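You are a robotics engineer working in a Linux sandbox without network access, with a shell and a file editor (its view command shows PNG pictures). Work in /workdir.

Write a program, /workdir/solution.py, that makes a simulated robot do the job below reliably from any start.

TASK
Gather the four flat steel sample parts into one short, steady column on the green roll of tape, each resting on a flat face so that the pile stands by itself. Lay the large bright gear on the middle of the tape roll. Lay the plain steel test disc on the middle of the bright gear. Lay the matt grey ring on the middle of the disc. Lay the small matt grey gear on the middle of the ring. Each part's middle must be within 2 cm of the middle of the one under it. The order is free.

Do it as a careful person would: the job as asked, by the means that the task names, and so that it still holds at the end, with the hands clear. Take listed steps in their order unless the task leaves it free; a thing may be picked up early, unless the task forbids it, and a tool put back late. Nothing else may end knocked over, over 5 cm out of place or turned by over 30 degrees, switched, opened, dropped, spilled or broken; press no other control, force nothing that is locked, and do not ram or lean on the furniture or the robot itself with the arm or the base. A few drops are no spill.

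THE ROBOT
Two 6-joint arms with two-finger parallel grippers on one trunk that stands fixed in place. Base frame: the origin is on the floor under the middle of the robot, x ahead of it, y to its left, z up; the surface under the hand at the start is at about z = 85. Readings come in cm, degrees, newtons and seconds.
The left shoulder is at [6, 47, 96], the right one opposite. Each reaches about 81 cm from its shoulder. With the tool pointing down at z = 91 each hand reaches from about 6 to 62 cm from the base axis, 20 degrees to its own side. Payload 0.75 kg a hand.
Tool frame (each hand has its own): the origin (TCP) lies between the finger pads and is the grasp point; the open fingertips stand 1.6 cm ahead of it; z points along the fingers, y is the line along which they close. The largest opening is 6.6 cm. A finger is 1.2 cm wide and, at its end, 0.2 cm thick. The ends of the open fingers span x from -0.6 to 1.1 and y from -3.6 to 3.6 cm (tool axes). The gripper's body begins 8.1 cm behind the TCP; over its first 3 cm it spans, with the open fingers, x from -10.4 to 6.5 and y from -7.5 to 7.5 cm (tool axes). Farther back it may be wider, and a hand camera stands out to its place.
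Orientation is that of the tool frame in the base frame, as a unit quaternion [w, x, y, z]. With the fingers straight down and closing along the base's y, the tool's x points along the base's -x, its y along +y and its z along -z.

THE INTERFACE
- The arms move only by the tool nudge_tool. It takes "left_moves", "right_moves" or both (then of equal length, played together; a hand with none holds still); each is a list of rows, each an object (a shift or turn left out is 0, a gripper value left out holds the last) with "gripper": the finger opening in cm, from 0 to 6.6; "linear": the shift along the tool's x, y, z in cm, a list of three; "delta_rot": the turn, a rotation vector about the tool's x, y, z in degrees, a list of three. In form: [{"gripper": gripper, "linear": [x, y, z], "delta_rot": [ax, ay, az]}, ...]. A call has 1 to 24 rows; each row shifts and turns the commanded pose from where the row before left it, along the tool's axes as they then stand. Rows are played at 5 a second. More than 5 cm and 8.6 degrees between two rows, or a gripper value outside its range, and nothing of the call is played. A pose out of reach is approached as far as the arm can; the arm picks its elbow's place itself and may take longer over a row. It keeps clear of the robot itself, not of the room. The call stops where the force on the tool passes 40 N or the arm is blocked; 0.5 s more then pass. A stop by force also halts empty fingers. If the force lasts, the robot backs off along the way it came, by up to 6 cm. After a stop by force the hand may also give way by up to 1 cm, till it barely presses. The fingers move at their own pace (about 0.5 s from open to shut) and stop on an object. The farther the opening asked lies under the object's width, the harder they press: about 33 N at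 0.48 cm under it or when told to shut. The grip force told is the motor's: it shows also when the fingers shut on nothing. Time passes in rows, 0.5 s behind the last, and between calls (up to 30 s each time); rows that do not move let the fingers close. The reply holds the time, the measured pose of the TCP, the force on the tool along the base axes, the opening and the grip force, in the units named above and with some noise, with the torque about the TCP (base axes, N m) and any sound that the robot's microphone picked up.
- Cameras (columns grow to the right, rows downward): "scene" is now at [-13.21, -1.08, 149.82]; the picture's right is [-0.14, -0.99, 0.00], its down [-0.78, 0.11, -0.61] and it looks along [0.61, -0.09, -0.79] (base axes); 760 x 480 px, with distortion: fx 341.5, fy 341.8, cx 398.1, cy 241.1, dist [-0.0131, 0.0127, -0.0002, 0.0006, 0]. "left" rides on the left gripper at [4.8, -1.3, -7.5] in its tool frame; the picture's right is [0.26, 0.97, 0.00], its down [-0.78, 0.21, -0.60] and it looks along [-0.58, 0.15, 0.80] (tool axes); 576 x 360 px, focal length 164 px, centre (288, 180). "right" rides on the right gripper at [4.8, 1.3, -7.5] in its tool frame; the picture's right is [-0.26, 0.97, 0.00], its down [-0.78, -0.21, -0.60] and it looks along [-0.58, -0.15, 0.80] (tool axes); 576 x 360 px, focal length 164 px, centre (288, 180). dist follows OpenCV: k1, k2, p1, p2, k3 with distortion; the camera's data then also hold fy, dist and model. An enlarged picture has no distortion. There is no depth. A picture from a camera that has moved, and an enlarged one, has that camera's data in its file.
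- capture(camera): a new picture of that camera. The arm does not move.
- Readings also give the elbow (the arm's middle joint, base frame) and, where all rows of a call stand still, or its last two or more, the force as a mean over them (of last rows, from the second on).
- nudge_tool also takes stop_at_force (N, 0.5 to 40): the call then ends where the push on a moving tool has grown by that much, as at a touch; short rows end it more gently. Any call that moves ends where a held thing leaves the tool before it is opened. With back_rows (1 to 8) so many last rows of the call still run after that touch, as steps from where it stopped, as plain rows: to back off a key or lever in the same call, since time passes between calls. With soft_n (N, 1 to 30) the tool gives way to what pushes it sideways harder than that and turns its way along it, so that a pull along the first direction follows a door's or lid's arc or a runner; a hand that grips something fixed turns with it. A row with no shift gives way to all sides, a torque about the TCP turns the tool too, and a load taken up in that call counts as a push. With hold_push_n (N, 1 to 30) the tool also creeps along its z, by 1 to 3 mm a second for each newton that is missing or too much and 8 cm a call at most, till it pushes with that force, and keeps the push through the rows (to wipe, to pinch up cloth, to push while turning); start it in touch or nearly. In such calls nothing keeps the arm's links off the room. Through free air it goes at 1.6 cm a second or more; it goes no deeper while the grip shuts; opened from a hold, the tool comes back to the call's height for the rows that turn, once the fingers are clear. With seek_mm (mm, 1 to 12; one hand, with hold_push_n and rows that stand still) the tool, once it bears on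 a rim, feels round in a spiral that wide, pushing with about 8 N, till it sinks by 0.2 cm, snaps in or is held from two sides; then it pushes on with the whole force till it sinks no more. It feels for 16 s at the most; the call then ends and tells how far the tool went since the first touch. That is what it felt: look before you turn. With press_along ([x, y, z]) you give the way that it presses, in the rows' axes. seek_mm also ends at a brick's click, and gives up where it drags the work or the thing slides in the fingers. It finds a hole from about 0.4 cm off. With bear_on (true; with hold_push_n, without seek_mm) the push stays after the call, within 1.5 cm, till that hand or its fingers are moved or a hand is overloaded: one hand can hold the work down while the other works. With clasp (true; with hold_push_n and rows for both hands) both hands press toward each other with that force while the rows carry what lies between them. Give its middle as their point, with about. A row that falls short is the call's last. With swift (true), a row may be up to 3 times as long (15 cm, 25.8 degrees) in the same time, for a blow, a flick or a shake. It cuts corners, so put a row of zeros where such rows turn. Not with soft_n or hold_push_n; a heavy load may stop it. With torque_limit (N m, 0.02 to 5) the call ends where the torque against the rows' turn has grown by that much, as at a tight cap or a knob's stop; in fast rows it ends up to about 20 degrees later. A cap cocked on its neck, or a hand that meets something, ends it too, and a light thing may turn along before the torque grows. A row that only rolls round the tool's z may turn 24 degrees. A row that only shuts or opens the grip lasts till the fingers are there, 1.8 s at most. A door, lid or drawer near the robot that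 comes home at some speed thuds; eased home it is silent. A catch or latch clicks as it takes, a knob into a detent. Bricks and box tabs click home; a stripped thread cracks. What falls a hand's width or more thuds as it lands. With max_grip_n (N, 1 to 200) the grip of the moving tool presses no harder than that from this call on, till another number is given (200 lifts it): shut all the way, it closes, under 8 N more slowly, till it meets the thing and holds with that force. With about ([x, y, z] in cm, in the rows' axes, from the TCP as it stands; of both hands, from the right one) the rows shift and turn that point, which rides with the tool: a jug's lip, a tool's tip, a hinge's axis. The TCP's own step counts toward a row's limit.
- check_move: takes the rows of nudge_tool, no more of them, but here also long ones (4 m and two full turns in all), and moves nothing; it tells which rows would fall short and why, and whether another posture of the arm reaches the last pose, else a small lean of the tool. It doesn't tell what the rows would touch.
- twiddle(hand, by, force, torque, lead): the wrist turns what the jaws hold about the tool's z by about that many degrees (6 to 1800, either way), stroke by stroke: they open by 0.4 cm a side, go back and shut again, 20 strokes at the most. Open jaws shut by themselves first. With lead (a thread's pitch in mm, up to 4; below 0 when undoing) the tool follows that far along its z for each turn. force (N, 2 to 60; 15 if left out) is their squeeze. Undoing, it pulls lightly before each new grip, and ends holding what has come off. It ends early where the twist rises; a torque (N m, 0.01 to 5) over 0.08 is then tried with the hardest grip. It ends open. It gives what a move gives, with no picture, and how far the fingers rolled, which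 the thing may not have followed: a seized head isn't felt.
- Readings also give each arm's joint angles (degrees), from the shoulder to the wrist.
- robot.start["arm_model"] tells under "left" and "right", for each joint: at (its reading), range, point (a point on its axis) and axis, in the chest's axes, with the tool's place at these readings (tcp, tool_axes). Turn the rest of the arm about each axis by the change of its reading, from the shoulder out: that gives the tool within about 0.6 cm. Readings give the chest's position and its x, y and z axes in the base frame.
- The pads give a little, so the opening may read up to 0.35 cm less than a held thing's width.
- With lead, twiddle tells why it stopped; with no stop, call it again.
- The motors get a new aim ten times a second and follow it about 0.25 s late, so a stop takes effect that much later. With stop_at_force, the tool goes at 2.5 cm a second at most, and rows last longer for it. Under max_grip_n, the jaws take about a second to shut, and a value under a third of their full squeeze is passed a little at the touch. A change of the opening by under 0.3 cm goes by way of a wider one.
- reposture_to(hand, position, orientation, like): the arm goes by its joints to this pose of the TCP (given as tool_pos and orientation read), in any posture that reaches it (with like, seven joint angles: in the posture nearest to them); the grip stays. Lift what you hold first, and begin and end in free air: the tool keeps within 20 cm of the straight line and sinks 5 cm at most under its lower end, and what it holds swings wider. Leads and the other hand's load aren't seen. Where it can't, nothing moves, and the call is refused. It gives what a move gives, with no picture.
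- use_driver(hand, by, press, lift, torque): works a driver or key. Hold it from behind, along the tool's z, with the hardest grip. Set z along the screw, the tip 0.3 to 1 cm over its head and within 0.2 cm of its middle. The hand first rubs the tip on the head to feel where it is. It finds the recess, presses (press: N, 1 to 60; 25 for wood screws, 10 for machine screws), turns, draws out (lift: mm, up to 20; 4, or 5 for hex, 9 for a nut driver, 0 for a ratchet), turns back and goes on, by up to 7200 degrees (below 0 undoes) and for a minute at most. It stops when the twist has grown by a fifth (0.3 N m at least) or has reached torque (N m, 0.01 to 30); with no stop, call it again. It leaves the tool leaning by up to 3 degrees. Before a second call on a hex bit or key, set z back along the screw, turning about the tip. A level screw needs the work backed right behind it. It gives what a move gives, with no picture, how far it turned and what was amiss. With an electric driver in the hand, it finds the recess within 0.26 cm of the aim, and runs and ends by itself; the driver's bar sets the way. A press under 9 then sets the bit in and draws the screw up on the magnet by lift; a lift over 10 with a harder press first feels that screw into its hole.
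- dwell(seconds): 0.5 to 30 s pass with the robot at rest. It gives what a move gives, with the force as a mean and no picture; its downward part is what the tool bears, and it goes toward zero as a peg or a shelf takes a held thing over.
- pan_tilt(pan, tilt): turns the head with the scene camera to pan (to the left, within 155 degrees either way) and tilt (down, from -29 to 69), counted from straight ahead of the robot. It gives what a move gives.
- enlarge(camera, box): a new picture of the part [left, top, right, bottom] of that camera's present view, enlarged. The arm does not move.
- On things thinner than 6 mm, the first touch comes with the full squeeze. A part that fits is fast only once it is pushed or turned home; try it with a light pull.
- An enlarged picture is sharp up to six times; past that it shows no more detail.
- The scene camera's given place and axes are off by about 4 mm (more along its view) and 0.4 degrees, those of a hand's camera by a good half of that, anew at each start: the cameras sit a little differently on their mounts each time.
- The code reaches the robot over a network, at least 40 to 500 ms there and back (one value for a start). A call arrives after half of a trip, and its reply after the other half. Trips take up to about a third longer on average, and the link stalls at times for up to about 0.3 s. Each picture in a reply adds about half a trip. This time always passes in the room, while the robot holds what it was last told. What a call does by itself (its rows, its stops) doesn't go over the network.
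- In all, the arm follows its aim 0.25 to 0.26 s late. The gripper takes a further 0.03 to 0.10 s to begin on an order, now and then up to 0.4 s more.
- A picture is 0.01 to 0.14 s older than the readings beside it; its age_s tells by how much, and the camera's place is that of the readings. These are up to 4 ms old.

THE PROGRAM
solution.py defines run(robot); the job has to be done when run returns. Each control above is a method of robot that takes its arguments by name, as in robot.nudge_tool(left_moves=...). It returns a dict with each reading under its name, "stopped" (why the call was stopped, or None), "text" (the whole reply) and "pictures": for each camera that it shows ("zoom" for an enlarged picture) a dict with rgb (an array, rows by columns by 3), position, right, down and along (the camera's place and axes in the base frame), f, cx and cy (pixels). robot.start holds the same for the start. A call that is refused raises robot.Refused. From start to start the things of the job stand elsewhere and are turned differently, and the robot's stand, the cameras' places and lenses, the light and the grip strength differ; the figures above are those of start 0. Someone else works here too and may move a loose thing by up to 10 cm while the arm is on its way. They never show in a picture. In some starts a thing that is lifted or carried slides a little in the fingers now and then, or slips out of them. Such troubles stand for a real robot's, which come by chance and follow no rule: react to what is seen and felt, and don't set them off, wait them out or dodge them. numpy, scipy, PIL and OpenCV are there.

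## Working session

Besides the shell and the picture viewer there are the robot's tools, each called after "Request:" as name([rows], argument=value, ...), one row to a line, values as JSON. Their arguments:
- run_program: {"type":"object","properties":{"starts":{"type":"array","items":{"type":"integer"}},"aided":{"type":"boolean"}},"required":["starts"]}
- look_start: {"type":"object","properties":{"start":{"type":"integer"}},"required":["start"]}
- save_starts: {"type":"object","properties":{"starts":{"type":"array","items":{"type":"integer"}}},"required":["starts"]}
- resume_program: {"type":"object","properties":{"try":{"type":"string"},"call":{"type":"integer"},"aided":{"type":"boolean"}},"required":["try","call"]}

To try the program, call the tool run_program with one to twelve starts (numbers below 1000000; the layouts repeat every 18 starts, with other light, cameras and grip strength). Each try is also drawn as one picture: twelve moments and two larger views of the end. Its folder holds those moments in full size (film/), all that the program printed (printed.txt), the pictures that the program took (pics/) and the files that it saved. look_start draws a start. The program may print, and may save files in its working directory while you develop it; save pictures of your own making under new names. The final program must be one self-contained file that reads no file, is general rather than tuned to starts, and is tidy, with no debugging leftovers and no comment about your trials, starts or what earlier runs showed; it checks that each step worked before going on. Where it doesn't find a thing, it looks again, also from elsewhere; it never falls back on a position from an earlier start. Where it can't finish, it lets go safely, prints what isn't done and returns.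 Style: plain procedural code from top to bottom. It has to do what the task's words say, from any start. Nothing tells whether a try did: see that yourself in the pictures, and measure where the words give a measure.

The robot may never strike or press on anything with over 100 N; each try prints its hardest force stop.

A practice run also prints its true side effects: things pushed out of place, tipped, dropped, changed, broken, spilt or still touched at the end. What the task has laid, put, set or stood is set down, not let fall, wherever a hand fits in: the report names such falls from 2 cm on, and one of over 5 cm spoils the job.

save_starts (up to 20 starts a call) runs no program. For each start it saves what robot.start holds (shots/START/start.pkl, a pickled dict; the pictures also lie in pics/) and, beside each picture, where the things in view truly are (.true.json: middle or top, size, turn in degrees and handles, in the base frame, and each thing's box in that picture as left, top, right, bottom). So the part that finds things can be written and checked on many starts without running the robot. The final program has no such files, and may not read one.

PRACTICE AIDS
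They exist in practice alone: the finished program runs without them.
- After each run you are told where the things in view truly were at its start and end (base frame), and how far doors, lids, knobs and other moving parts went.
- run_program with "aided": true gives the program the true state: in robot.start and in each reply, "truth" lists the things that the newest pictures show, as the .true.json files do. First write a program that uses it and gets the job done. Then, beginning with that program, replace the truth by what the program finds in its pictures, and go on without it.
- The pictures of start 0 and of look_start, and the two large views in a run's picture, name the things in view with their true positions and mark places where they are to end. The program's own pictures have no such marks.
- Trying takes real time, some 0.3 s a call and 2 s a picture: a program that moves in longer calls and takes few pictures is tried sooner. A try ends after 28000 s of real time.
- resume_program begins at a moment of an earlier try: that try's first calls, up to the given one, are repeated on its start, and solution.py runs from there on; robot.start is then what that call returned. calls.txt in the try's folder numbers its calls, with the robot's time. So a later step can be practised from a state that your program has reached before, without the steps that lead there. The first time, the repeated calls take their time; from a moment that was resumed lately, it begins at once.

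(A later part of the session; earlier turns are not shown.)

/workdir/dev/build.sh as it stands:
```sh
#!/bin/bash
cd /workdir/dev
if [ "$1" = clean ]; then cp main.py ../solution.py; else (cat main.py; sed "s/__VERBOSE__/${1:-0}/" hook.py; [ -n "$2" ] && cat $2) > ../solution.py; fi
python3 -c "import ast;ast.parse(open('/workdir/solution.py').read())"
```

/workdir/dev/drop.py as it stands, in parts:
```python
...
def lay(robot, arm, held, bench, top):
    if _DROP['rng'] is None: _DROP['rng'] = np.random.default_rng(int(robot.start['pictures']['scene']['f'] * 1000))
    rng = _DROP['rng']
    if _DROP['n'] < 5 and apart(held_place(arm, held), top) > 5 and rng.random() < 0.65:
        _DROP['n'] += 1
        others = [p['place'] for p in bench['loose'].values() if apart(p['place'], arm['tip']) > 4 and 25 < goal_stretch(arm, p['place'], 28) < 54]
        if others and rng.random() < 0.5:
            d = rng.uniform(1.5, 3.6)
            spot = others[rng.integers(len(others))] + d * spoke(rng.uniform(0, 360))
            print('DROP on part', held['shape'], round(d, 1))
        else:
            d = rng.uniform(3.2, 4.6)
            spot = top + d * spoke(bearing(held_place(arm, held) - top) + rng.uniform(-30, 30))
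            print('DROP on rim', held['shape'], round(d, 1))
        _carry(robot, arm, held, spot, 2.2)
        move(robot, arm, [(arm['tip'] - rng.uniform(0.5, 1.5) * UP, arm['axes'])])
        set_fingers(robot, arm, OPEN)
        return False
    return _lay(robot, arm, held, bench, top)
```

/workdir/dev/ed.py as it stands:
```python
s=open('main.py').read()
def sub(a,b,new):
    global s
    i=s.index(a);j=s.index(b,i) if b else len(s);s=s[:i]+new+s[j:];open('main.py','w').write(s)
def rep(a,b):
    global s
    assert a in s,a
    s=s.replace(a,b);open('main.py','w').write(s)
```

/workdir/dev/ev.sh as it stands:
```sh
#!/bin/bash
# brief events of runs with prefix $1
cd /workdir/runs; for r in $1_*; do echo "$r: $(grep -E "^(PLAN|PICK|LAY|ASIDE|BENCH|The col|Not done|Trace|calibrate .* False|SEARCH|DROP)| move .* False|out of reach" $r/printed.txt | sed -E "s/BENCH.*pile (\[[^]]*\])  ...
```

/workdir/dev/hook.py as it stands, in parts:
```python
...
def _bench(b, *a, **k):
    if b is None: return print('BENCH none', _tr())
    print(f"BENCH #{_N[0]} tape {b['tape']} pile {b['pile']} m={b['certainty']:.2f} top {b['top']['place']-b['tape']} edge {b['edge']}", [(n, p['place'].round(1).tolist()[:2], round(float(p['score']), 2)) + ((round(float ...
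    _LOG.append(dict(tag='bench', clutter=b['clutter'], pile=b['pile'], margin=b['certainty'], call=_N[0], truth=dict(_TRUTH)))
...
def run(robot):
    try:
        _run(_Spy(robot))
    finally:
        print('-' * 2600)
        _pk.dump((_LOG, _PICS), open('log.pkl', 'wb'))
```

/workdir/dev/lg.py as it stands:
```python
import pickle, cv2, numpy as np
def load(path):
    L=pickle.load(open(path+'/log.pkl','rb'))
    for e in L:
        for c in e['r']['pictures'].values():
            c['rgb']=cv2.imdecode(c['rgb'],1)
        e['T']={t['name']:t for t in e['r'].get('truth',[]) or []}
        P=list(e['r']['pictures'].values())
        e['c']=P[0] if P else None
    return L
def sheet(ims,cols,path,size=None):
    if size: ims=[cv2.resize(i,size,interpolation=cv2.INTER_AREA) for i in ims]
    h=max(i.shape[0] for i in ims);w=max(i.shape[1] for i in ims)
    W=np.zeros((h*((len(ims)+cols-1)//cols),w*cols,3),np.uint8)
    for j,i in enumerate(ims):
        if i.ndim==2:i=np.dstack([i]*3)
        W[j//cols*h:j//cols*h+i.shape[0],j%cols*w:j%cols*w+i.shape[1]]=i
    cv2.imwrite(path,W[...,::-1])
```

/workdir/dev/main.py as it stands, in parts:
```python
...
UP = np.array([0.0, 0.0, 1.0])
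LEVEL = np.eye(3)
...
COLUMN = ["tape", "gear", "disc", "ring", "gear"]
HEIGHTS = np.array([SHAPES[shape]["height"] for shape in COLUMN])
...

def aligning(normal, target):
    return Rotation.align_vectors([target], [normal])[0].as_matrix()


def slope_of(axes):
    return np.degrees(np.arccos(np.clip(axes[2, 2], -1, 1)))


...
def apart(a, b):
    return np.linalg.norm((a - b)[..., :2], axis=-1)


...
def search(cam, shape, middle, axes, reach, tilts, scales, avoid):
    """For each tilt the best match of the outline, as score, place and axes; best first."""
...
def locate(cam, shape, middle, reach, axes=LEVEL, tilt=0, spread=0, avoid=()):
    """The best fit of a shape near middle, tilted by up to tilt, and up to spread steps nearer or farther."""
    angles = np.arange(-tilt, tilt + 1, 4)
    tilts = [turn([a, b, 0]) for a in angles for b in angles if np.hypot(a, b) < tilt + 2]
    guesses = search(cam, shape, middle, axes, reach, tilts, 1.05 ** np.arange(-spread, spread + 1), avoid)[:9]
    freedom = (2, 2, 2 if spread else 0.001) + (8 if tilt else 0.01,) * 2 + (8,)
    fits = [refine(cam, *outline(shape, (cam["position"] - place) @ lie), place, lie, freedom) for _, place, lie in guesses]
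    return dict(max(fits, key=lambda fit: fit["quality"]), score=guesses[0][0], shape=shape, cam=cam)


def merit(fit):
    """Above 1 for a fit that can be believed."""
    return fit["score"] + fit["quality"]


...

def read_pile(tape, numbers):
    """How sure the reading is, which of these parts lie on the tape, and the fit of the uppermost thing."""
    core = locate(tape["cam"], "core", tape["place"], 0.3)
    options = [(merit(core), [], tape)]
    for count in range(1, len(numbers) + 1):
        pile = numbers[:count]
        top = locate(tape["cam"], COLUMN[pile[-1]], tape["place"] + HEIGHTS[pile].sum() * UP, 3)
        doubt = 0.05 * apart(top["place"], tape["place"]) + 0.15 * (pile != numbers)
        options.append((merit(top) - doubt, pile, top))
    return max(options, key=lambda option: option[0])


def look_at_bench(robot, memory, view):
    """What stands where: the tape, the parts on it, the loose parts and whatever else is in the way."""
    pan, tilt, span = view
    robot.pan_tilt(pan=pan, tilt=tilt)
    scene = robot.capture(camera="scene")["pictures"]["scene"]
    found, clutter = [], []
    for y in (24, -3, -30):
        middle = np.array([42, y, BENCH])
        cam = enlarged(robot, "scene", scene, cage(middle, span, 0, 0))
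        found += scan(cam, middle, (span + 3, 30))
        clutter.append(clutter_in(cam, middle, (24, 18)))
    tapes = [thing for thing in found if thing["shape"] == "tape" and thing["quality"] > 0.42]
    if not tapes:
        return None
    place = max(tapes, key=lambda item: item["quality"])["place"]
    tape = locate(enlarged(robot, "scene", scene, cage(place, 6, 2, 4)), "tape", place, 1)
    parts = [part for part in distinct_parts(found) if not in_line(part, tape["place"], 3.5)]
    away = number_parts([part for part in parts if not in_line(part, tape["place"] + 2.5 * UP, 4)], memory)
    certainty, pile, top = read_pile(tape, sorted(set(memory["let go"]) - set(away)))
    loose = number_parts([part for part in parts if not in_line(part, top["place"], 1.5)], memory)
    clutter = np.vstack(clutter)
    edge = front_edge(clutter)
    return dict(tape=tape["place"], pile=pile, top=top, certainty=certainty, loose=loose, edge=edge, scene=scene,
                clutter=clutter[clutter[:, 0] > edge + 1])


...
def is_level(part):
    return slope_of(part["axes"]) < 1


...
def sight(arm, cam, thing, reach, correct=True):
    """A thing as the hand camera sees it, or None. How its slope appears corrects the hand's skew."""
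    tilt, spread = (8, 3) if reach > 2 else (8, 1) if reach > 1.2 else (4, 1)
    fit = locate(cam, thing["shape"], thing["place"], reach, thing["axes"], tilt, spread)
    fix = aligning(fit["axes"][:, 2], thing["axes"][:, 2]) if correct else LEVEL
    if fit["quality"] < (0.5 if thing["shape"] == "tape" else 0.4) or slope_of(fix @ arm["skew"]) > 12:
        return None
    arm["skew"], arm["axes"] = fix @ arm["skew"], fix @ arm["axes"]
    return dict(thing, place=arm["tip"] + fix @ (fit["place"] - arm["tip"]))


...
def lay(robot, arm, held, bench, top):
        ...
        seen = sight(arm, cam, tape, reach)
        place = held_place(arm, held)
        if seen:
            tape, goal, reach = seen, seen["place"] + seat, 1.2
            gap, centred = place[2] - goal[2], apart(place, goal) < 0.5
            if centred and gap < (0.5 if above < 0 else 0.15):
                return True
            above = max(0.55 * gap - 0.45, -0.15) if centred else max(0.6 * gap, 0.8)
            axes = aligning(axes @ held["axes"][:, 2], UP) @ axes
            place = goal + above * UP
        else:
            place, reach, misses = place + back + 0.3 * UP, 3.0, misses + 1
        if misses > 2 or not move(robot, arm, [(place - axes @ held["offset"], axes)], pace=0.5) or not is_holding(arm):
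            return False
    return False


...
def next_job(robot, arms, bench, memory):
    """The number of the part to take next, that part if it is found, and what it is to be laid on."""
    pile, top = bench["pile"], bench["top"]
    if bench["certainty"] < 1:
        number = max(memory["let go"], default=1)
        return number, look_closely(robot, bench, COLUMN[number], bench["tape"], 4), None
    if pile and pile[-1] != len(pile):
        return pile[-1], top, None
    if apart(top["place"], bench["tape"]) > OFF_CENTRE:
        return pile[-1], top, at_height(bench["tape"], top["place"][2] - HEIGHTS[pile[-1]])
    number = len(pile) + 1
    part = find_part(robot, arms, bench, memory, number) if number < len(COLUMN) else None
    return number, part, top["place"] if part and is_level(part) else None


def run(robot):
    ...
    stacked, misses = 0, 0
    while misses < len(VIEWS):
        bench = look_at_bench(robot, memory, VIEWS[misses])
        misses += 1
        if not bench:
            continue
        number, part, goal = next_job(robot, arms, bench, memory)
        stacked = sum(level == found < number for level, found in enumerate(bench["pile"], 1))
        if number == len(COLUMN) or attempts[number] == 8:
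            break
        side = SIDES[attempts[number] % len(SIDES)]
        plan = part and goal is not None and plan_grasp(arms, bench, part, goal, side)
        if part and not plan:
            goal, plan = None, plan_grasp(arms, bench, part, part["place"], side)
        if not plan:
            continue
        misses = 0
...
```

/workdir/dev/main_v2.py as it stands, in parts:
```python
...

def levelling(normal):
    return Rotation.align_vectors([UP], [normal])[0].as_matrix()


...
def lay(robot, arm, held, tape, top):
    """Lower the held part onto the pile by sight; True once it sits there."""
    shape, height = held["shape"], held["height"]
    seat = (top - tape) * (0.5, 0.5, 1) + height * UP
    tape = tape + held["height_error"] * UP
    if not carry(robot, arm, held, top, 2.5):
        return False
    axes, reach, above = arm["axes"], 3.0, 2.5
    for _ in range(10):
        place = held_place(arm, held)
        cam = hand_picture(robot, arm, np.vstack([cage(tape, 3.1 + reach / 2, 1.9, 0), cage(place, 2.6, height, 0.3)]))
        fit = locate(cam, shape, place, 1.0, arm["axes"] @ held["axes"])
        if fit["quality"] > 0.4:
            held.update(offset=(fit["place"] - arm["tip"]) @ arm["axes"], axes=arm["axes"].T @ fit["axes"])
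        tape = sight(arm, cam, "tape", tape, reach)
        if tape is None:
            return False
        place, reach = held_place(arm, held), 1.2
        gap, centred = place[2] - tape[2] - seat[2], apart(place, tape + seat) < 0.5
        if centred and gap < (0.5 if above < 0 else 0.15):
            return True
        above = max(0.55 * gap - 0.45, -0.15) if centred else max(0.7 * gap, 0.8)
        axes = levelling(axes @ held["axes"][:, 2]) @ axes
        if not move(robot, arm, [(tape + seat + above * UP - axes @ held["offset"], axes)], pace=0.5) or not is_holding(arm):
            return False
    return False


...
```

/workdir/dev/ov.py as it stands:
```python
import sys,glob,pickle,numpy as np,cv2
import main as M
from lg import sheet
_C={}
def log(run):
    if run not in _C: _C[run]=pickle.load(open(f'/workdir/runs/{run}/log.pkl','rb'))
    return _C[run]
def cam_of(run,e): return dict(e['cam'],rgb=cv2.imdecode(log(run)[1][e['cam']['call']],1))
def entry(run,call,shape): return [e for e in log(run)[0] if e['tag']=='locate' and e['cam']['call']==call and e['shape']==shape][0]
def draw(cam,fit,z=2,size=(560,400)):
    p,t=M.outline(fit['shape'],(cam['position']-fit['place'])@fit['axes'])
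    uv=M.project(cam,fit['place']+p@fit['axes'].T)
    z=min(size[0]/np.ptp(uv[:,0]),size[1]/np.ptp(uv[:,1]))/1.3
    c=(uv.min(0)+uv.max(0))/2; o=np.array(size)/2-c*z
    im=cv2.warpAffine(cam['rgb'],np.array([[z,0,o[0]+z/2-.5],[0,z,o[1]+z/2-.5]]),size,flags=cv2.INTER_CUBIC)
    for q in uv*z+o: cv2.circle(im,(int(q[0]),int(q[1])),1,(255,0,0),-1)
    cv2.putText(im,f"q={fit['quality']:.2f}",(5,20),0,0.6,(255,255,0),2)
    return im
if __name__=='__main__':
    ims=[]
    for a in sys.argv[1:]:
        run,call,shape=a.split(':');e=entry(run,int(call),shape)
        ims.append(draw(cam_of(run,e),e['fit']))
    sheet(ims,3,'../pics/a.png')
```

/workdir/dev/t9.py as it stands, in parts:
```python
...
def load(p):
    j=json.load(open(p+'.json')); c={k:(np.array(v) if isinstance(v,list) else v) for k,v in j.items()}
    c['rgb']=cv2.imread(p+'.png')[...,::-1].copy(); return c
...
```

```bash
cd /workdir/dev; ./ev.sh 011
```

```text
011_start18: | [] m=1.73 gear right room 3.48 pick DROP on part gear 1.8 | [] m=1.72 SEARCH close 1 [34.0 -9.9 86.3] 9 gear right swing -60 lean 28 room 2.14 pick ASIDE [ 32.5 -20.   85. ] | [] m=1.73 gear right swing 30 lean 28 room 6.92 PICK None | [] m=1.73 gear right swing -30 lean 28 room 5.87 pick DROP on part gear 2.7 | [] m=1.73 gear right swing -60 lean 34 room 1.11 pick DROP on rim gear 4.5 | [] m=1.73 gear right swing -20 lean 28 room 1.35 pick laid | [1] m=1.63 disc right room 4.7 pick DROP on rim disc 3.3 | [1] m=1.45 SEARCH close 9 [40.1 -7.9 86.7] 41 disc right swing -50 lean 28 room 0.92 PICK None | [1] m=1.44 SEARCH close 9 [40.1 -7.9 86.8] 41 disc right swing -50 lean 28 room 0.92 PICK None | [1] m=1.44 SEARCH close 9 [40.1 -7.9 86.8] 41 disc right swing -50 lean 28 room 0.92 PICK None | [1] m=1.45 SEARCH close 9 [40.1 -7.9 86.8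] 41 disc right swing -50 lean 28 room 0.92 PICK None | [1] m=1.45 SEARCH close 9 [40.1 -7.9 86.8] 41 disc right swing -50 lean 28 room 0.92 PICK None | [1] m=1.44 SEARCH close 9 [40.1 -7.9 86.7] 41 disc right swing -50 lean 28 room 0.92 PICK None | [1] m=1.45 SEARCH close 9 [40.1 -7.9 86.8] 41 disc right swing -50 lean 28 room 0.92 PICK None | [1] m=1.44 SEARCH close 9 [40.1 -7.9 86.8] 41 Not done; still to be laid on the column: test disc matt ring matt gear 
011_start19: | [] m=1.86 gear right room 8.25 pick laid | [1] m=1.59 disc right room 3.49 pick DROP on rim disc 4.5 | [1] m=1.59 disc right swing 40 lean 28 room 1.45 pick DROP on part disc 2.1 | [1] m=1.44 SEARCH close 9 [33.5 6.6 86.2] 20 disc right swing -30 lean 28 room 1.34 pick ASIDE [ 30.5 -12.   85. ] | [1] m=1.59 disc right swing -30 lean 28 room 11.9 pick DROP on part disc 1.5 | [1] m=1.59 disc right swing 10 lean 28 room 1.68 pick DROP on rim disc 3.6 | [1] m=1.44 SEARCH close 9 [40.6 -2.2 86.7] 37 disc right swing -30 lean 28 room 1.4 pick ASIDE [ 30.5 -12.   85. ] | [1] m=1.61 disc right swing 30 lean 28 room 11.9 pick DROP on rim disc 3.6 | [1] m=1.31 SEARCH close 9 [41.3 -4.0 86.4] 28 disc right swing -10 lean 28 room 1.33 pick ASIDE [ 30.5 -12.   85. ] | [1] m=1.46 Not done; still to be laid on the column: test disc matt ring matt gear 
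011_start20: | [] m=1.86 gear right room 11.34 pick laid | [1] m=1.48 disc right room 3.12 pick DROP on rim disc 4.5 | [1] m=1.44 disc right room 1.24 pick laid | [1 2] m=1.25 ring left swing 0 lean 38 room 8.49 pick DROP on rim ring 3.9 | [1 2] m=0.99 SEARCH close 4 None | [1 2] m=1.13 SEARCH close 9 [49.2 3.2 87.3] 46 ring left swing 40 lean 38 room 0.31 PICK None | [1 2] m=0.99 SEARCH close 4 None | [1 2] m=1.13 SEARCH close 9 [49.2 1.2 87.3] 46 ring left swing 40 lean 34 room 0.2 PICK None | [1 2] m=0.99 SEARCH close 4 None | [1 2] m=1.14 SEARCH close 9 [49.8 2.2 87.3] 45 ring left swing 40 lean 40 room 0.31 PICK None | [1 2] m=1.01 SEARCH close 9 [49.9 1.9 87.3] 45 ring left swing 40 lean 42 room 0.28 PICK None | [1 2] m=1.01 SEARCH close 9 [49.9 2.3 87.3] 45 ring left swing 40 lean 42 room 0.25 PICK None | [1 2] m=1.00 SEARCH close 9 [49.9 2.4 87.3] 45 ring left swing 40 lean 42 room 0.34 PICK None | [1 2] m=1.01 SEARCH close 9 [49.9 2.4 87.3] 45 ring left swing 40 lean 42 room 0.32 PICK None | [1 2] m=1.01 SEARCH close 9 [49.9 2.4 87.3] 45 Not done; still to be laid on the column: matt ring matt gear 
011_start21: | [] m=1.75 gear right swing 0 lean 34 room 5.27 pick laid | [1] m=1.45 disc right swing 0 lean 34 room 9.68 pick DROP on rim disc 3.8 | [1] m=1.35 SEARCH close 9 [48.3 -4.3 86.6] 36 disc right swing 30 lean 28 room 0.95 pick ASIDE [ 47.5 -18.   85. ] | [1] m=1.48 disc right swing 30 lean 34 room 7.36 pick DROP on rim disc 4.1 | [1] m=1.50 disc right swing 50 lean 42 room 1.41 pick DROP on rim disc 3.8 | [1] m=1.49 disc right swing 20 lean 34 room 1.31 pick DROP on rim disc 4.3 | [1] m=1.33 SEARCH close 9 [51.2 -4.9 86.5] 29 disc right swing 50 lean 42 room 1.26 pick ASIDE [ 47.5 -18.   85. ] | [1] m=1.48 disc right swing 30 lean 34 room 7.8 pick laid |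 [1 2] m=1.29 ring left swing 0 lean 36 room 11.3 pick DROP on part ring 1.9 | [1 2] m=1.14 SEARCH close 9 [43.9 4.0 86.9] 23 ring left swing 20 lean 28 room 1.29 pick ASIDE [35.5 12.  85. ] | [1 2] m=1.30 ring left swing 30 lean 36 room 5.53 pick laid | [1 2 3] m=1.50 gear left swing 0 lean 36 room 4.59 pick laid | [1 2 3 4] m=1.44 The column stands on the tape. 
011_start22: | [] m=1.86 gear right room 11.26 PICK None | [] m=1.87 gear right room 18.31 pick DROP on part gear 1.7 | [] m=1.86 gear left swing 30 lean 28 room 1.15 pick DROP on rim gear 4.5 | [] m=1.87 SEARCH close 9 [48.7 6.1 87.2] 46 gear left swing 40 lean 28 room 0.07 PICK None | [] m=1.86 SEARCH close 9 [48.8 6.6 87.2] 46 gear left swing 40 lean 28 room 0.1 PICK None | [] m=1.87 SEARCH close 9 [48.8 6.5 87.2] 46 gear left swing 40 lean 28 room 0.13 PICK None | [] m=1.87 SEARCH close 9 [48.2 6.9 87.2] 46 gear left swing 50 lean 30 room 0.55 PICK None | [] m=1.87 SEARCH close 9 [48.2 6.9 87.2] 46 gear left swing 50 lean 30 room 0.49 PICK None | [] m=1.87 SEARCH close 9 [48.2 7.2 87.2] 46 Not done; still to be laid on the column: bright gear test disc matt ring matt gear 
011_start23: | [] m=1.54 gear right room 11.54 pick DROP on rim gear 3.7 | [] m=1.54 SEARCH close 9 [42.8 -4.8 86.9] 31 gear right room 1.26 pick ASIDE [ 36.5 -16.   85. ] | [] m=1.57 gear right swing 30 lean 28 room 9.35 pick DROP on part gear 3.2 | [] m=1.58 SEARCH close 1 [28.7 -5.7 86.3] 9 gear left swing -40 lean 28 room 1.23 pick ASIDE [42.5 30.  85. ] | [] m=1.57 gear left room 2.02 pick DROP on part gear 2.5 | [] m=1.57 SEARCH close 9 [26.0 14.6 86.7] 23 gear left swing -10 lean 28 room 2.97 pick ASIDE [34.5 34.  85. ] | [] m=1.57 gear left swing 30 lean 28 room 3.04 pick laid | [1] m=1.55 disc right room 7.64 pick DROP on rim disc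 3.8 | [1] m=1.27 SEARCH close 9 [41.0 -1.3 86.6] 33 disc right swing -40 lean 28 room 1.39 pick ASIDE [ 30.5 -12.   85. ] | [1] m=1.43 disc right swing 30 lean 28 room 11.39 pick laid | [1 2] m=1.32 ring left room 6.1 pick laid | [1 2 3] m=1.44 gear left room 15.99 pick DROP on rim gear 4.0 | [1 2 3] m=1.30 SEARCH close 9 [48.6 7.1 87.2] 46 gear left swing 30 lean 28 room -0.19 PICK None | [1 2 3] m=1.30 SEARCH close 9 [48.6 6.9 87.2] 46 gear left swing 30 lean 28 room -0.19 PICK None | [1 2 3] m=1.30 SEARCH close 9 [48.6 7.0 87.2] 46 gear left swing 30 lean 28 room -0.19 PICK None | [1 2 3] m=1.30 SEARCH close 9 [48.6 6.9 87.2] 46 gear left swing 30 lean 28 room -0.26 PICK None | [1 2 3] m=1.30 SEARCH close 9 [48.8 6.3 87.2] 45 gear left swing 40 lean 28 room -1.0 PICK None | [1 2 3] m=1.30 SEARCH close 9 [48.8 6.6 87.2] 45 gear left swing 40 lean 28 room -0.78 PICK None | [1 2 3] m=1.24 ring left room 1.81 pick laid | [1 2 3] m=1.30 SEARCH close 9 [48.8 5.9 87.2] 45 gear left swing -30 lean 28 room 0.67 PICK None | [1 2 3] m=1.30 SEARCH close 9 [48.8 6.1 87.2] 46 Not done; still to be laid on the column: matt gear 
```

```bash
cd /workdir/dev; grep -E "fit|PLAN|PICK" ../runs/011_start18/printed.txt | tail -14 | cut -c1-130; grep TRUE ../runs/011_start18/printed.txt | tail -1;  grep -E "fit|PLAN|PICK" ../runs/011_start22/printed.txt | tail -30 | head -14| cut -c1-130; python3 - <<'E'
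from ov import *
ims=[]
for r,idx in (('011_start18',(-1,-2,-3)),('011_start22',(-1,-2,-3))):
    E=[e for e in log(r)[0] if e['tag']=='locate' and (e['loose'] or e['k'].get('tilt'))]
    for i in idx:
        e=E[i];c=cam_of(r,e);ims.append(draw(c,e['fit'],size=(480,360)))
sheet(ims,3,'../pics/a.png')
E
```

```text
  #246 fit disc s=0.61 q=0.26 at [40.44 -7.97 85.8 ] d=[-1.31 -0.37 -0.  ] tilt=[-0.  0.] 
  #246 fit disc s=0.97 q=0.52 at [40.86 -7.99 85.8 ] d=[-0.89 -0.39  0.  ] tilt=[-36.4    7.99] 
PLAN disc ('right', 'swing', -50, 'lean', 28, 'room', 0.92)
  #248 fit disc s=0.96 q=0.72 at [40.34 -8.03 86.41] d=[ 0.27 -0.16 -0.33] tilt=[-26.03  -6.81] 
  #250 fit disc s=0.91 q=0.69 at [40.28 -8.09 86.34] d=[-0.06 -0.06 -0.07] tilt=[-26.16  -6.49] 
PICK None
  #259 fit disc s=0.61 q=0.26 at [40.44 -7.97 85.8 ] d=[-1.31 -0.37 -0.  ] tilt=[-0.  0.] 
  #259 fit disc s=0.98 q=0.54 at [40.86 -7.99 85.8 ] d=[-0.89 -0.38  0.  ] tilt=[-36.57   8.44] 
PLAN disc ('right', 'swing', -50, 'lean', 28, 'room', 0.92)
  #261 fit disc s=0.96 q=0.66 at [40.25 -7.89 86.34] d=[ 0.18 -0.02 -0.42] tilt=[-38.67  19.25] 
  #263 fit disc s=0.89 q=0.61 at [40.17 -7.9  86.2 ] d=[-0.08 -0.   -0.13] tilt=[-48.08  24.81] 
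PICK None
  #272 fit disc s=0.61 q=0.26 at [40.44 -7.97 85.8 ] d=[-1.31 -0.37 -0.  ] tilt=[-0.  0.] 
  #272 fit disc s=0.97 q=0.54 at [40.86 -7.99 85.8 ] d=[-0.89 -0.38  0.  ] tilt=[-36.74   8.51] 
      TRUE it[45.1, -5.9, 85.9]/0 bg[44.9, -5.6, 87.4]/0 td[40.6, -7.8, 86.2]/28 mr[30.7, 22.4, 85.6]/0 mg[32.0, 14.8, 85.5]/0
  #74 fit gear s=0.19 q=0.93 at [50.64  8.94 84.85] d=[ 1.96  2.8  -2.31] tilt=[46.56  2.39] 
  #76 fit gear s=0.22 q=0.98 at [49.84  9.66 85.79] d=[-0.81  0.72  0.93] tilt=[37.66  2.36] 
  #78 fit gear s=0.16 q=0.98 at [50.08 10.52 85.34] d=[ 0.28  0.84 -0.46] tilt=[35.18 -0.56] 
  #80 fit gear s=0.17 q=0.99 at [49.77 10.87 85.31] d=[-0.2   0.34  0.12] tilt=[31.84 -0.63] 
PICK None
  #89 fit gear s=0.18 q=0.18 at [42.62  2.75 86.3 ] d=[ 0.94  0.23 -0.  ] tilt=[-0. -0.] 
  #89 fit gear s=0.93 q=0.99 at [49.64  6.64 86.3 ] d=[7.95 4.12 0.  ] tilt=[40.94 -0.2 ] 
PLAN gear ('left', 'swing', 40, 'lean', 28, 'room', 0.1)
  #91 fit gear s=0.25 q=0.35 at [46.94  7.56 88.91] d=[-1.85  1.01  1.75] tilt=[46.67  1.5 ] 
PICK None
  #100 fit gear s=0.18 q=0.22 at [42.45  2.68 86.3 ] d=[0.76 0.16 0.  ] tilt=[0. 0.] 
  #100 fit gear s=0.93 q=0.99 at [49.64  6.58 86.3 ] d=[ 7.95  4.07 -0.  ] tilt=[40.94 -0.22] 
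PLAN gear ('left', 'swing', 40, 'lean', 28, 'room', 0.13)
  #102 fit gear s=0.31 q=0.94 at [52.27  7.24 83.15] d=[ 3.48  0.75 -4.01] tilt=[45.93 -0.11] 
```

View /workdir/pics/a.png

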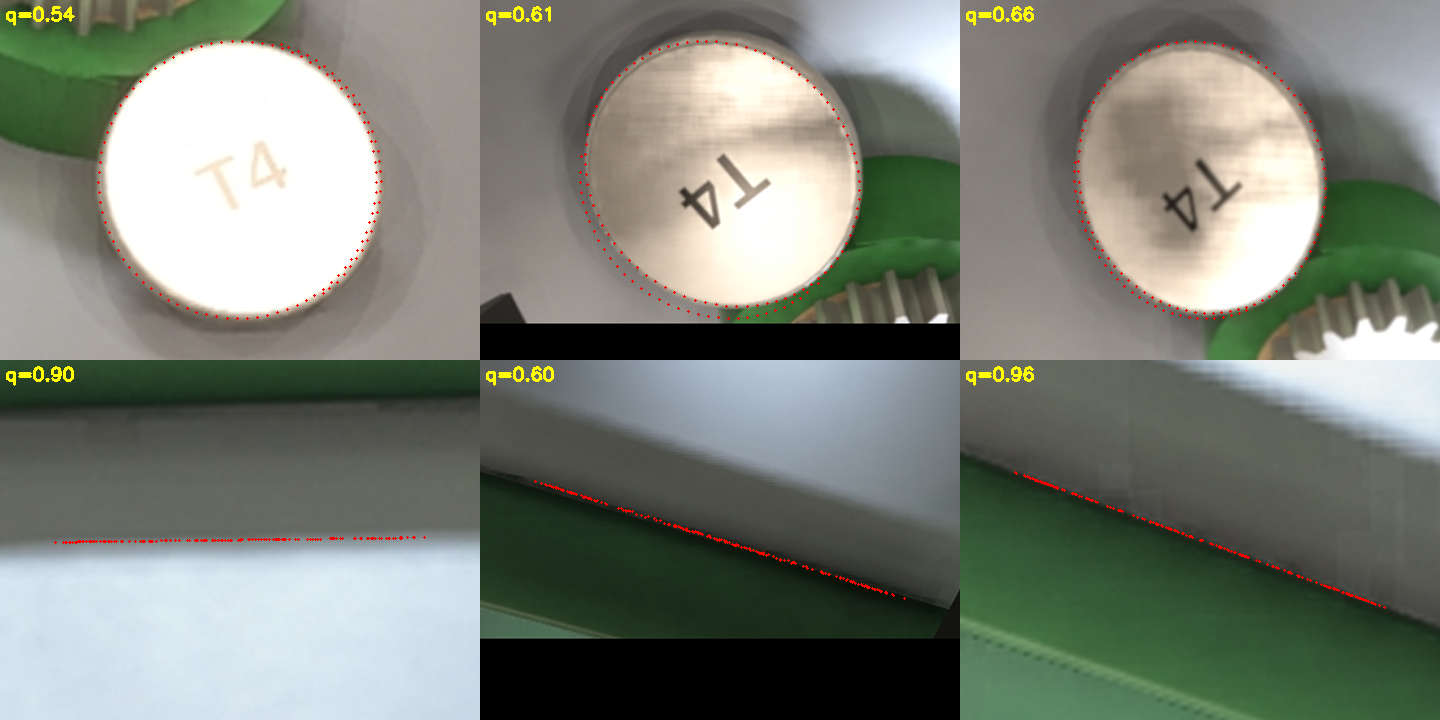

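```bash
cd /workdir/dev; python3 - <<'E'
from ed import *
rep('''    guesses = search(''','''    view = (cam["position"] - middle) @ axes
    tilts = [lie for lie in tilts if view @ lie[:, 2] >= 0.6 * view[2]] or [LEVEL]
    guesses = search(''')
rep('''    if fit["quality"] < (0.5 if thing["shape"] == "tape" else 0.4) or slope_of(fix @ arm["skew"]) > 12:
        return None
    arm["skew"], arm["axes"] = fix @ arm["skew"], fix @ arm["axes"]
    return dict(thing, place=arm["tip"] + fix @ (fit["place"] - arm["tip"]))''','''    if merit(fit) < (1.15 if thing["shape"] == "tape" else 0.9) or slope_of(fix @ arm["skew"]) > 12:
        return None
    arm["skew"], arm["axes"] = fix @ arm["skew"], fix @ arm["axes"]
    place = arm["tip"] + fix @ (fit["place"] - arm["tip"])
    return dict(thing, place=place, axes=thing["axes"] if is_level(thing) else fit["axes"])''')
rep('''aligning(fit["axes"][:, 2], thing["axes"][:, 2]) if correct else LEVEL''','''levelling(fit["axes"][:, 2]) if correct and is_level(thing) else LEVEL''')
rep('''def aligning(normal, target):
    return Rotation.align_vectors([target], [normal])''','''def levelling(normal):
    return Rotation.align_vectors([UP], [normal])''')
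rep('aligning(axes @ held["axes"][:, 2], UP)','levelling(axes @ held["axes"][:, 2])')
rep("How its slope appears corrects the hand's skew.","A level thing's apparent slope corrects the hand's.")
rep('attempts[number] == 8','attempts[number] == 12')
sub('def read_pile','def look_at_bench','''def read_pile(tape, numbers):
    """Which of these parts lie on the tape, and the fit of the uppermost thing."""
    core = locate(tape["cam"], "core", tape["place"], 0.3)
    options = [(merit(core), [], dict(core, place=tape["place"]))]
    for count in range(1, len(numbers) + 1):
        pile = numbers[:count]
        top = locate(tape["cam"], COLUMN[pile[-1]], tape["place"] + HEIGHTS[pile].sum() * UP, 3)
        doubt = 0.05 * apart(top["place"], tape["place"]) + 0.15 * (pile != numbers)
        options.append((merit(top) - doubt, pile, top))
    return max(options, key=lambda option: option[0])[1:]


''')
rep('certainty, pile, top = read','pile, top = read');rep(' certainty=certainty,','');rep('bench["certainty"] < 1','merit(top) < 0.95')
E
sed -i "s/b\['certainty'\]/merit(b['top'])/g" hook.py
python3 - <<'E'
import glob,pickle,numpy as np
from collections import defaultdict
S=defaultdict(list)
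for r in glob.glob('/workdir/runs/01[01]_*'):
    for e in pickle.load(open(r+'/log.pkl','rb'))[0]:
        if e['tag']=='locate' and e['loose']: S[e['shape']].append(round(float(e['fit']['score']+e['fit']['quality']),2))
for k in S: print(k,len(S[k]),sorted(S[k])[:6],[x for x in sorted(S[k]) if x>1.2][:3])
E
sed -i "s/print('-' \* 2600)/print('.' + ' ' * 2100 + '.')/" hook.py; sed -i "s/_DROP\['n'\] < 5/_DROP['n'] < 4/" drop.py
./build.sh 0 drop.py
```

```text
gear 201 [0.08, 0.11, 0.15, 0.28, 0.38, 0.49] [1.21, 1.22, 1.22]
tape 87 [1.14, 1.18, 1.18, 1.41, 1.41, 1.43] [1.41, 1.41, 1.43]
disc 169 [0.13, 1.14, 1.16, 1.16, 1.25, 1.29] [1.25, 1.29, 1.3]
ring 83 [0.45, 0.46, 0.46, 0.49, 0.52, 0.53] [1.21, 1.24, 1.27]
```

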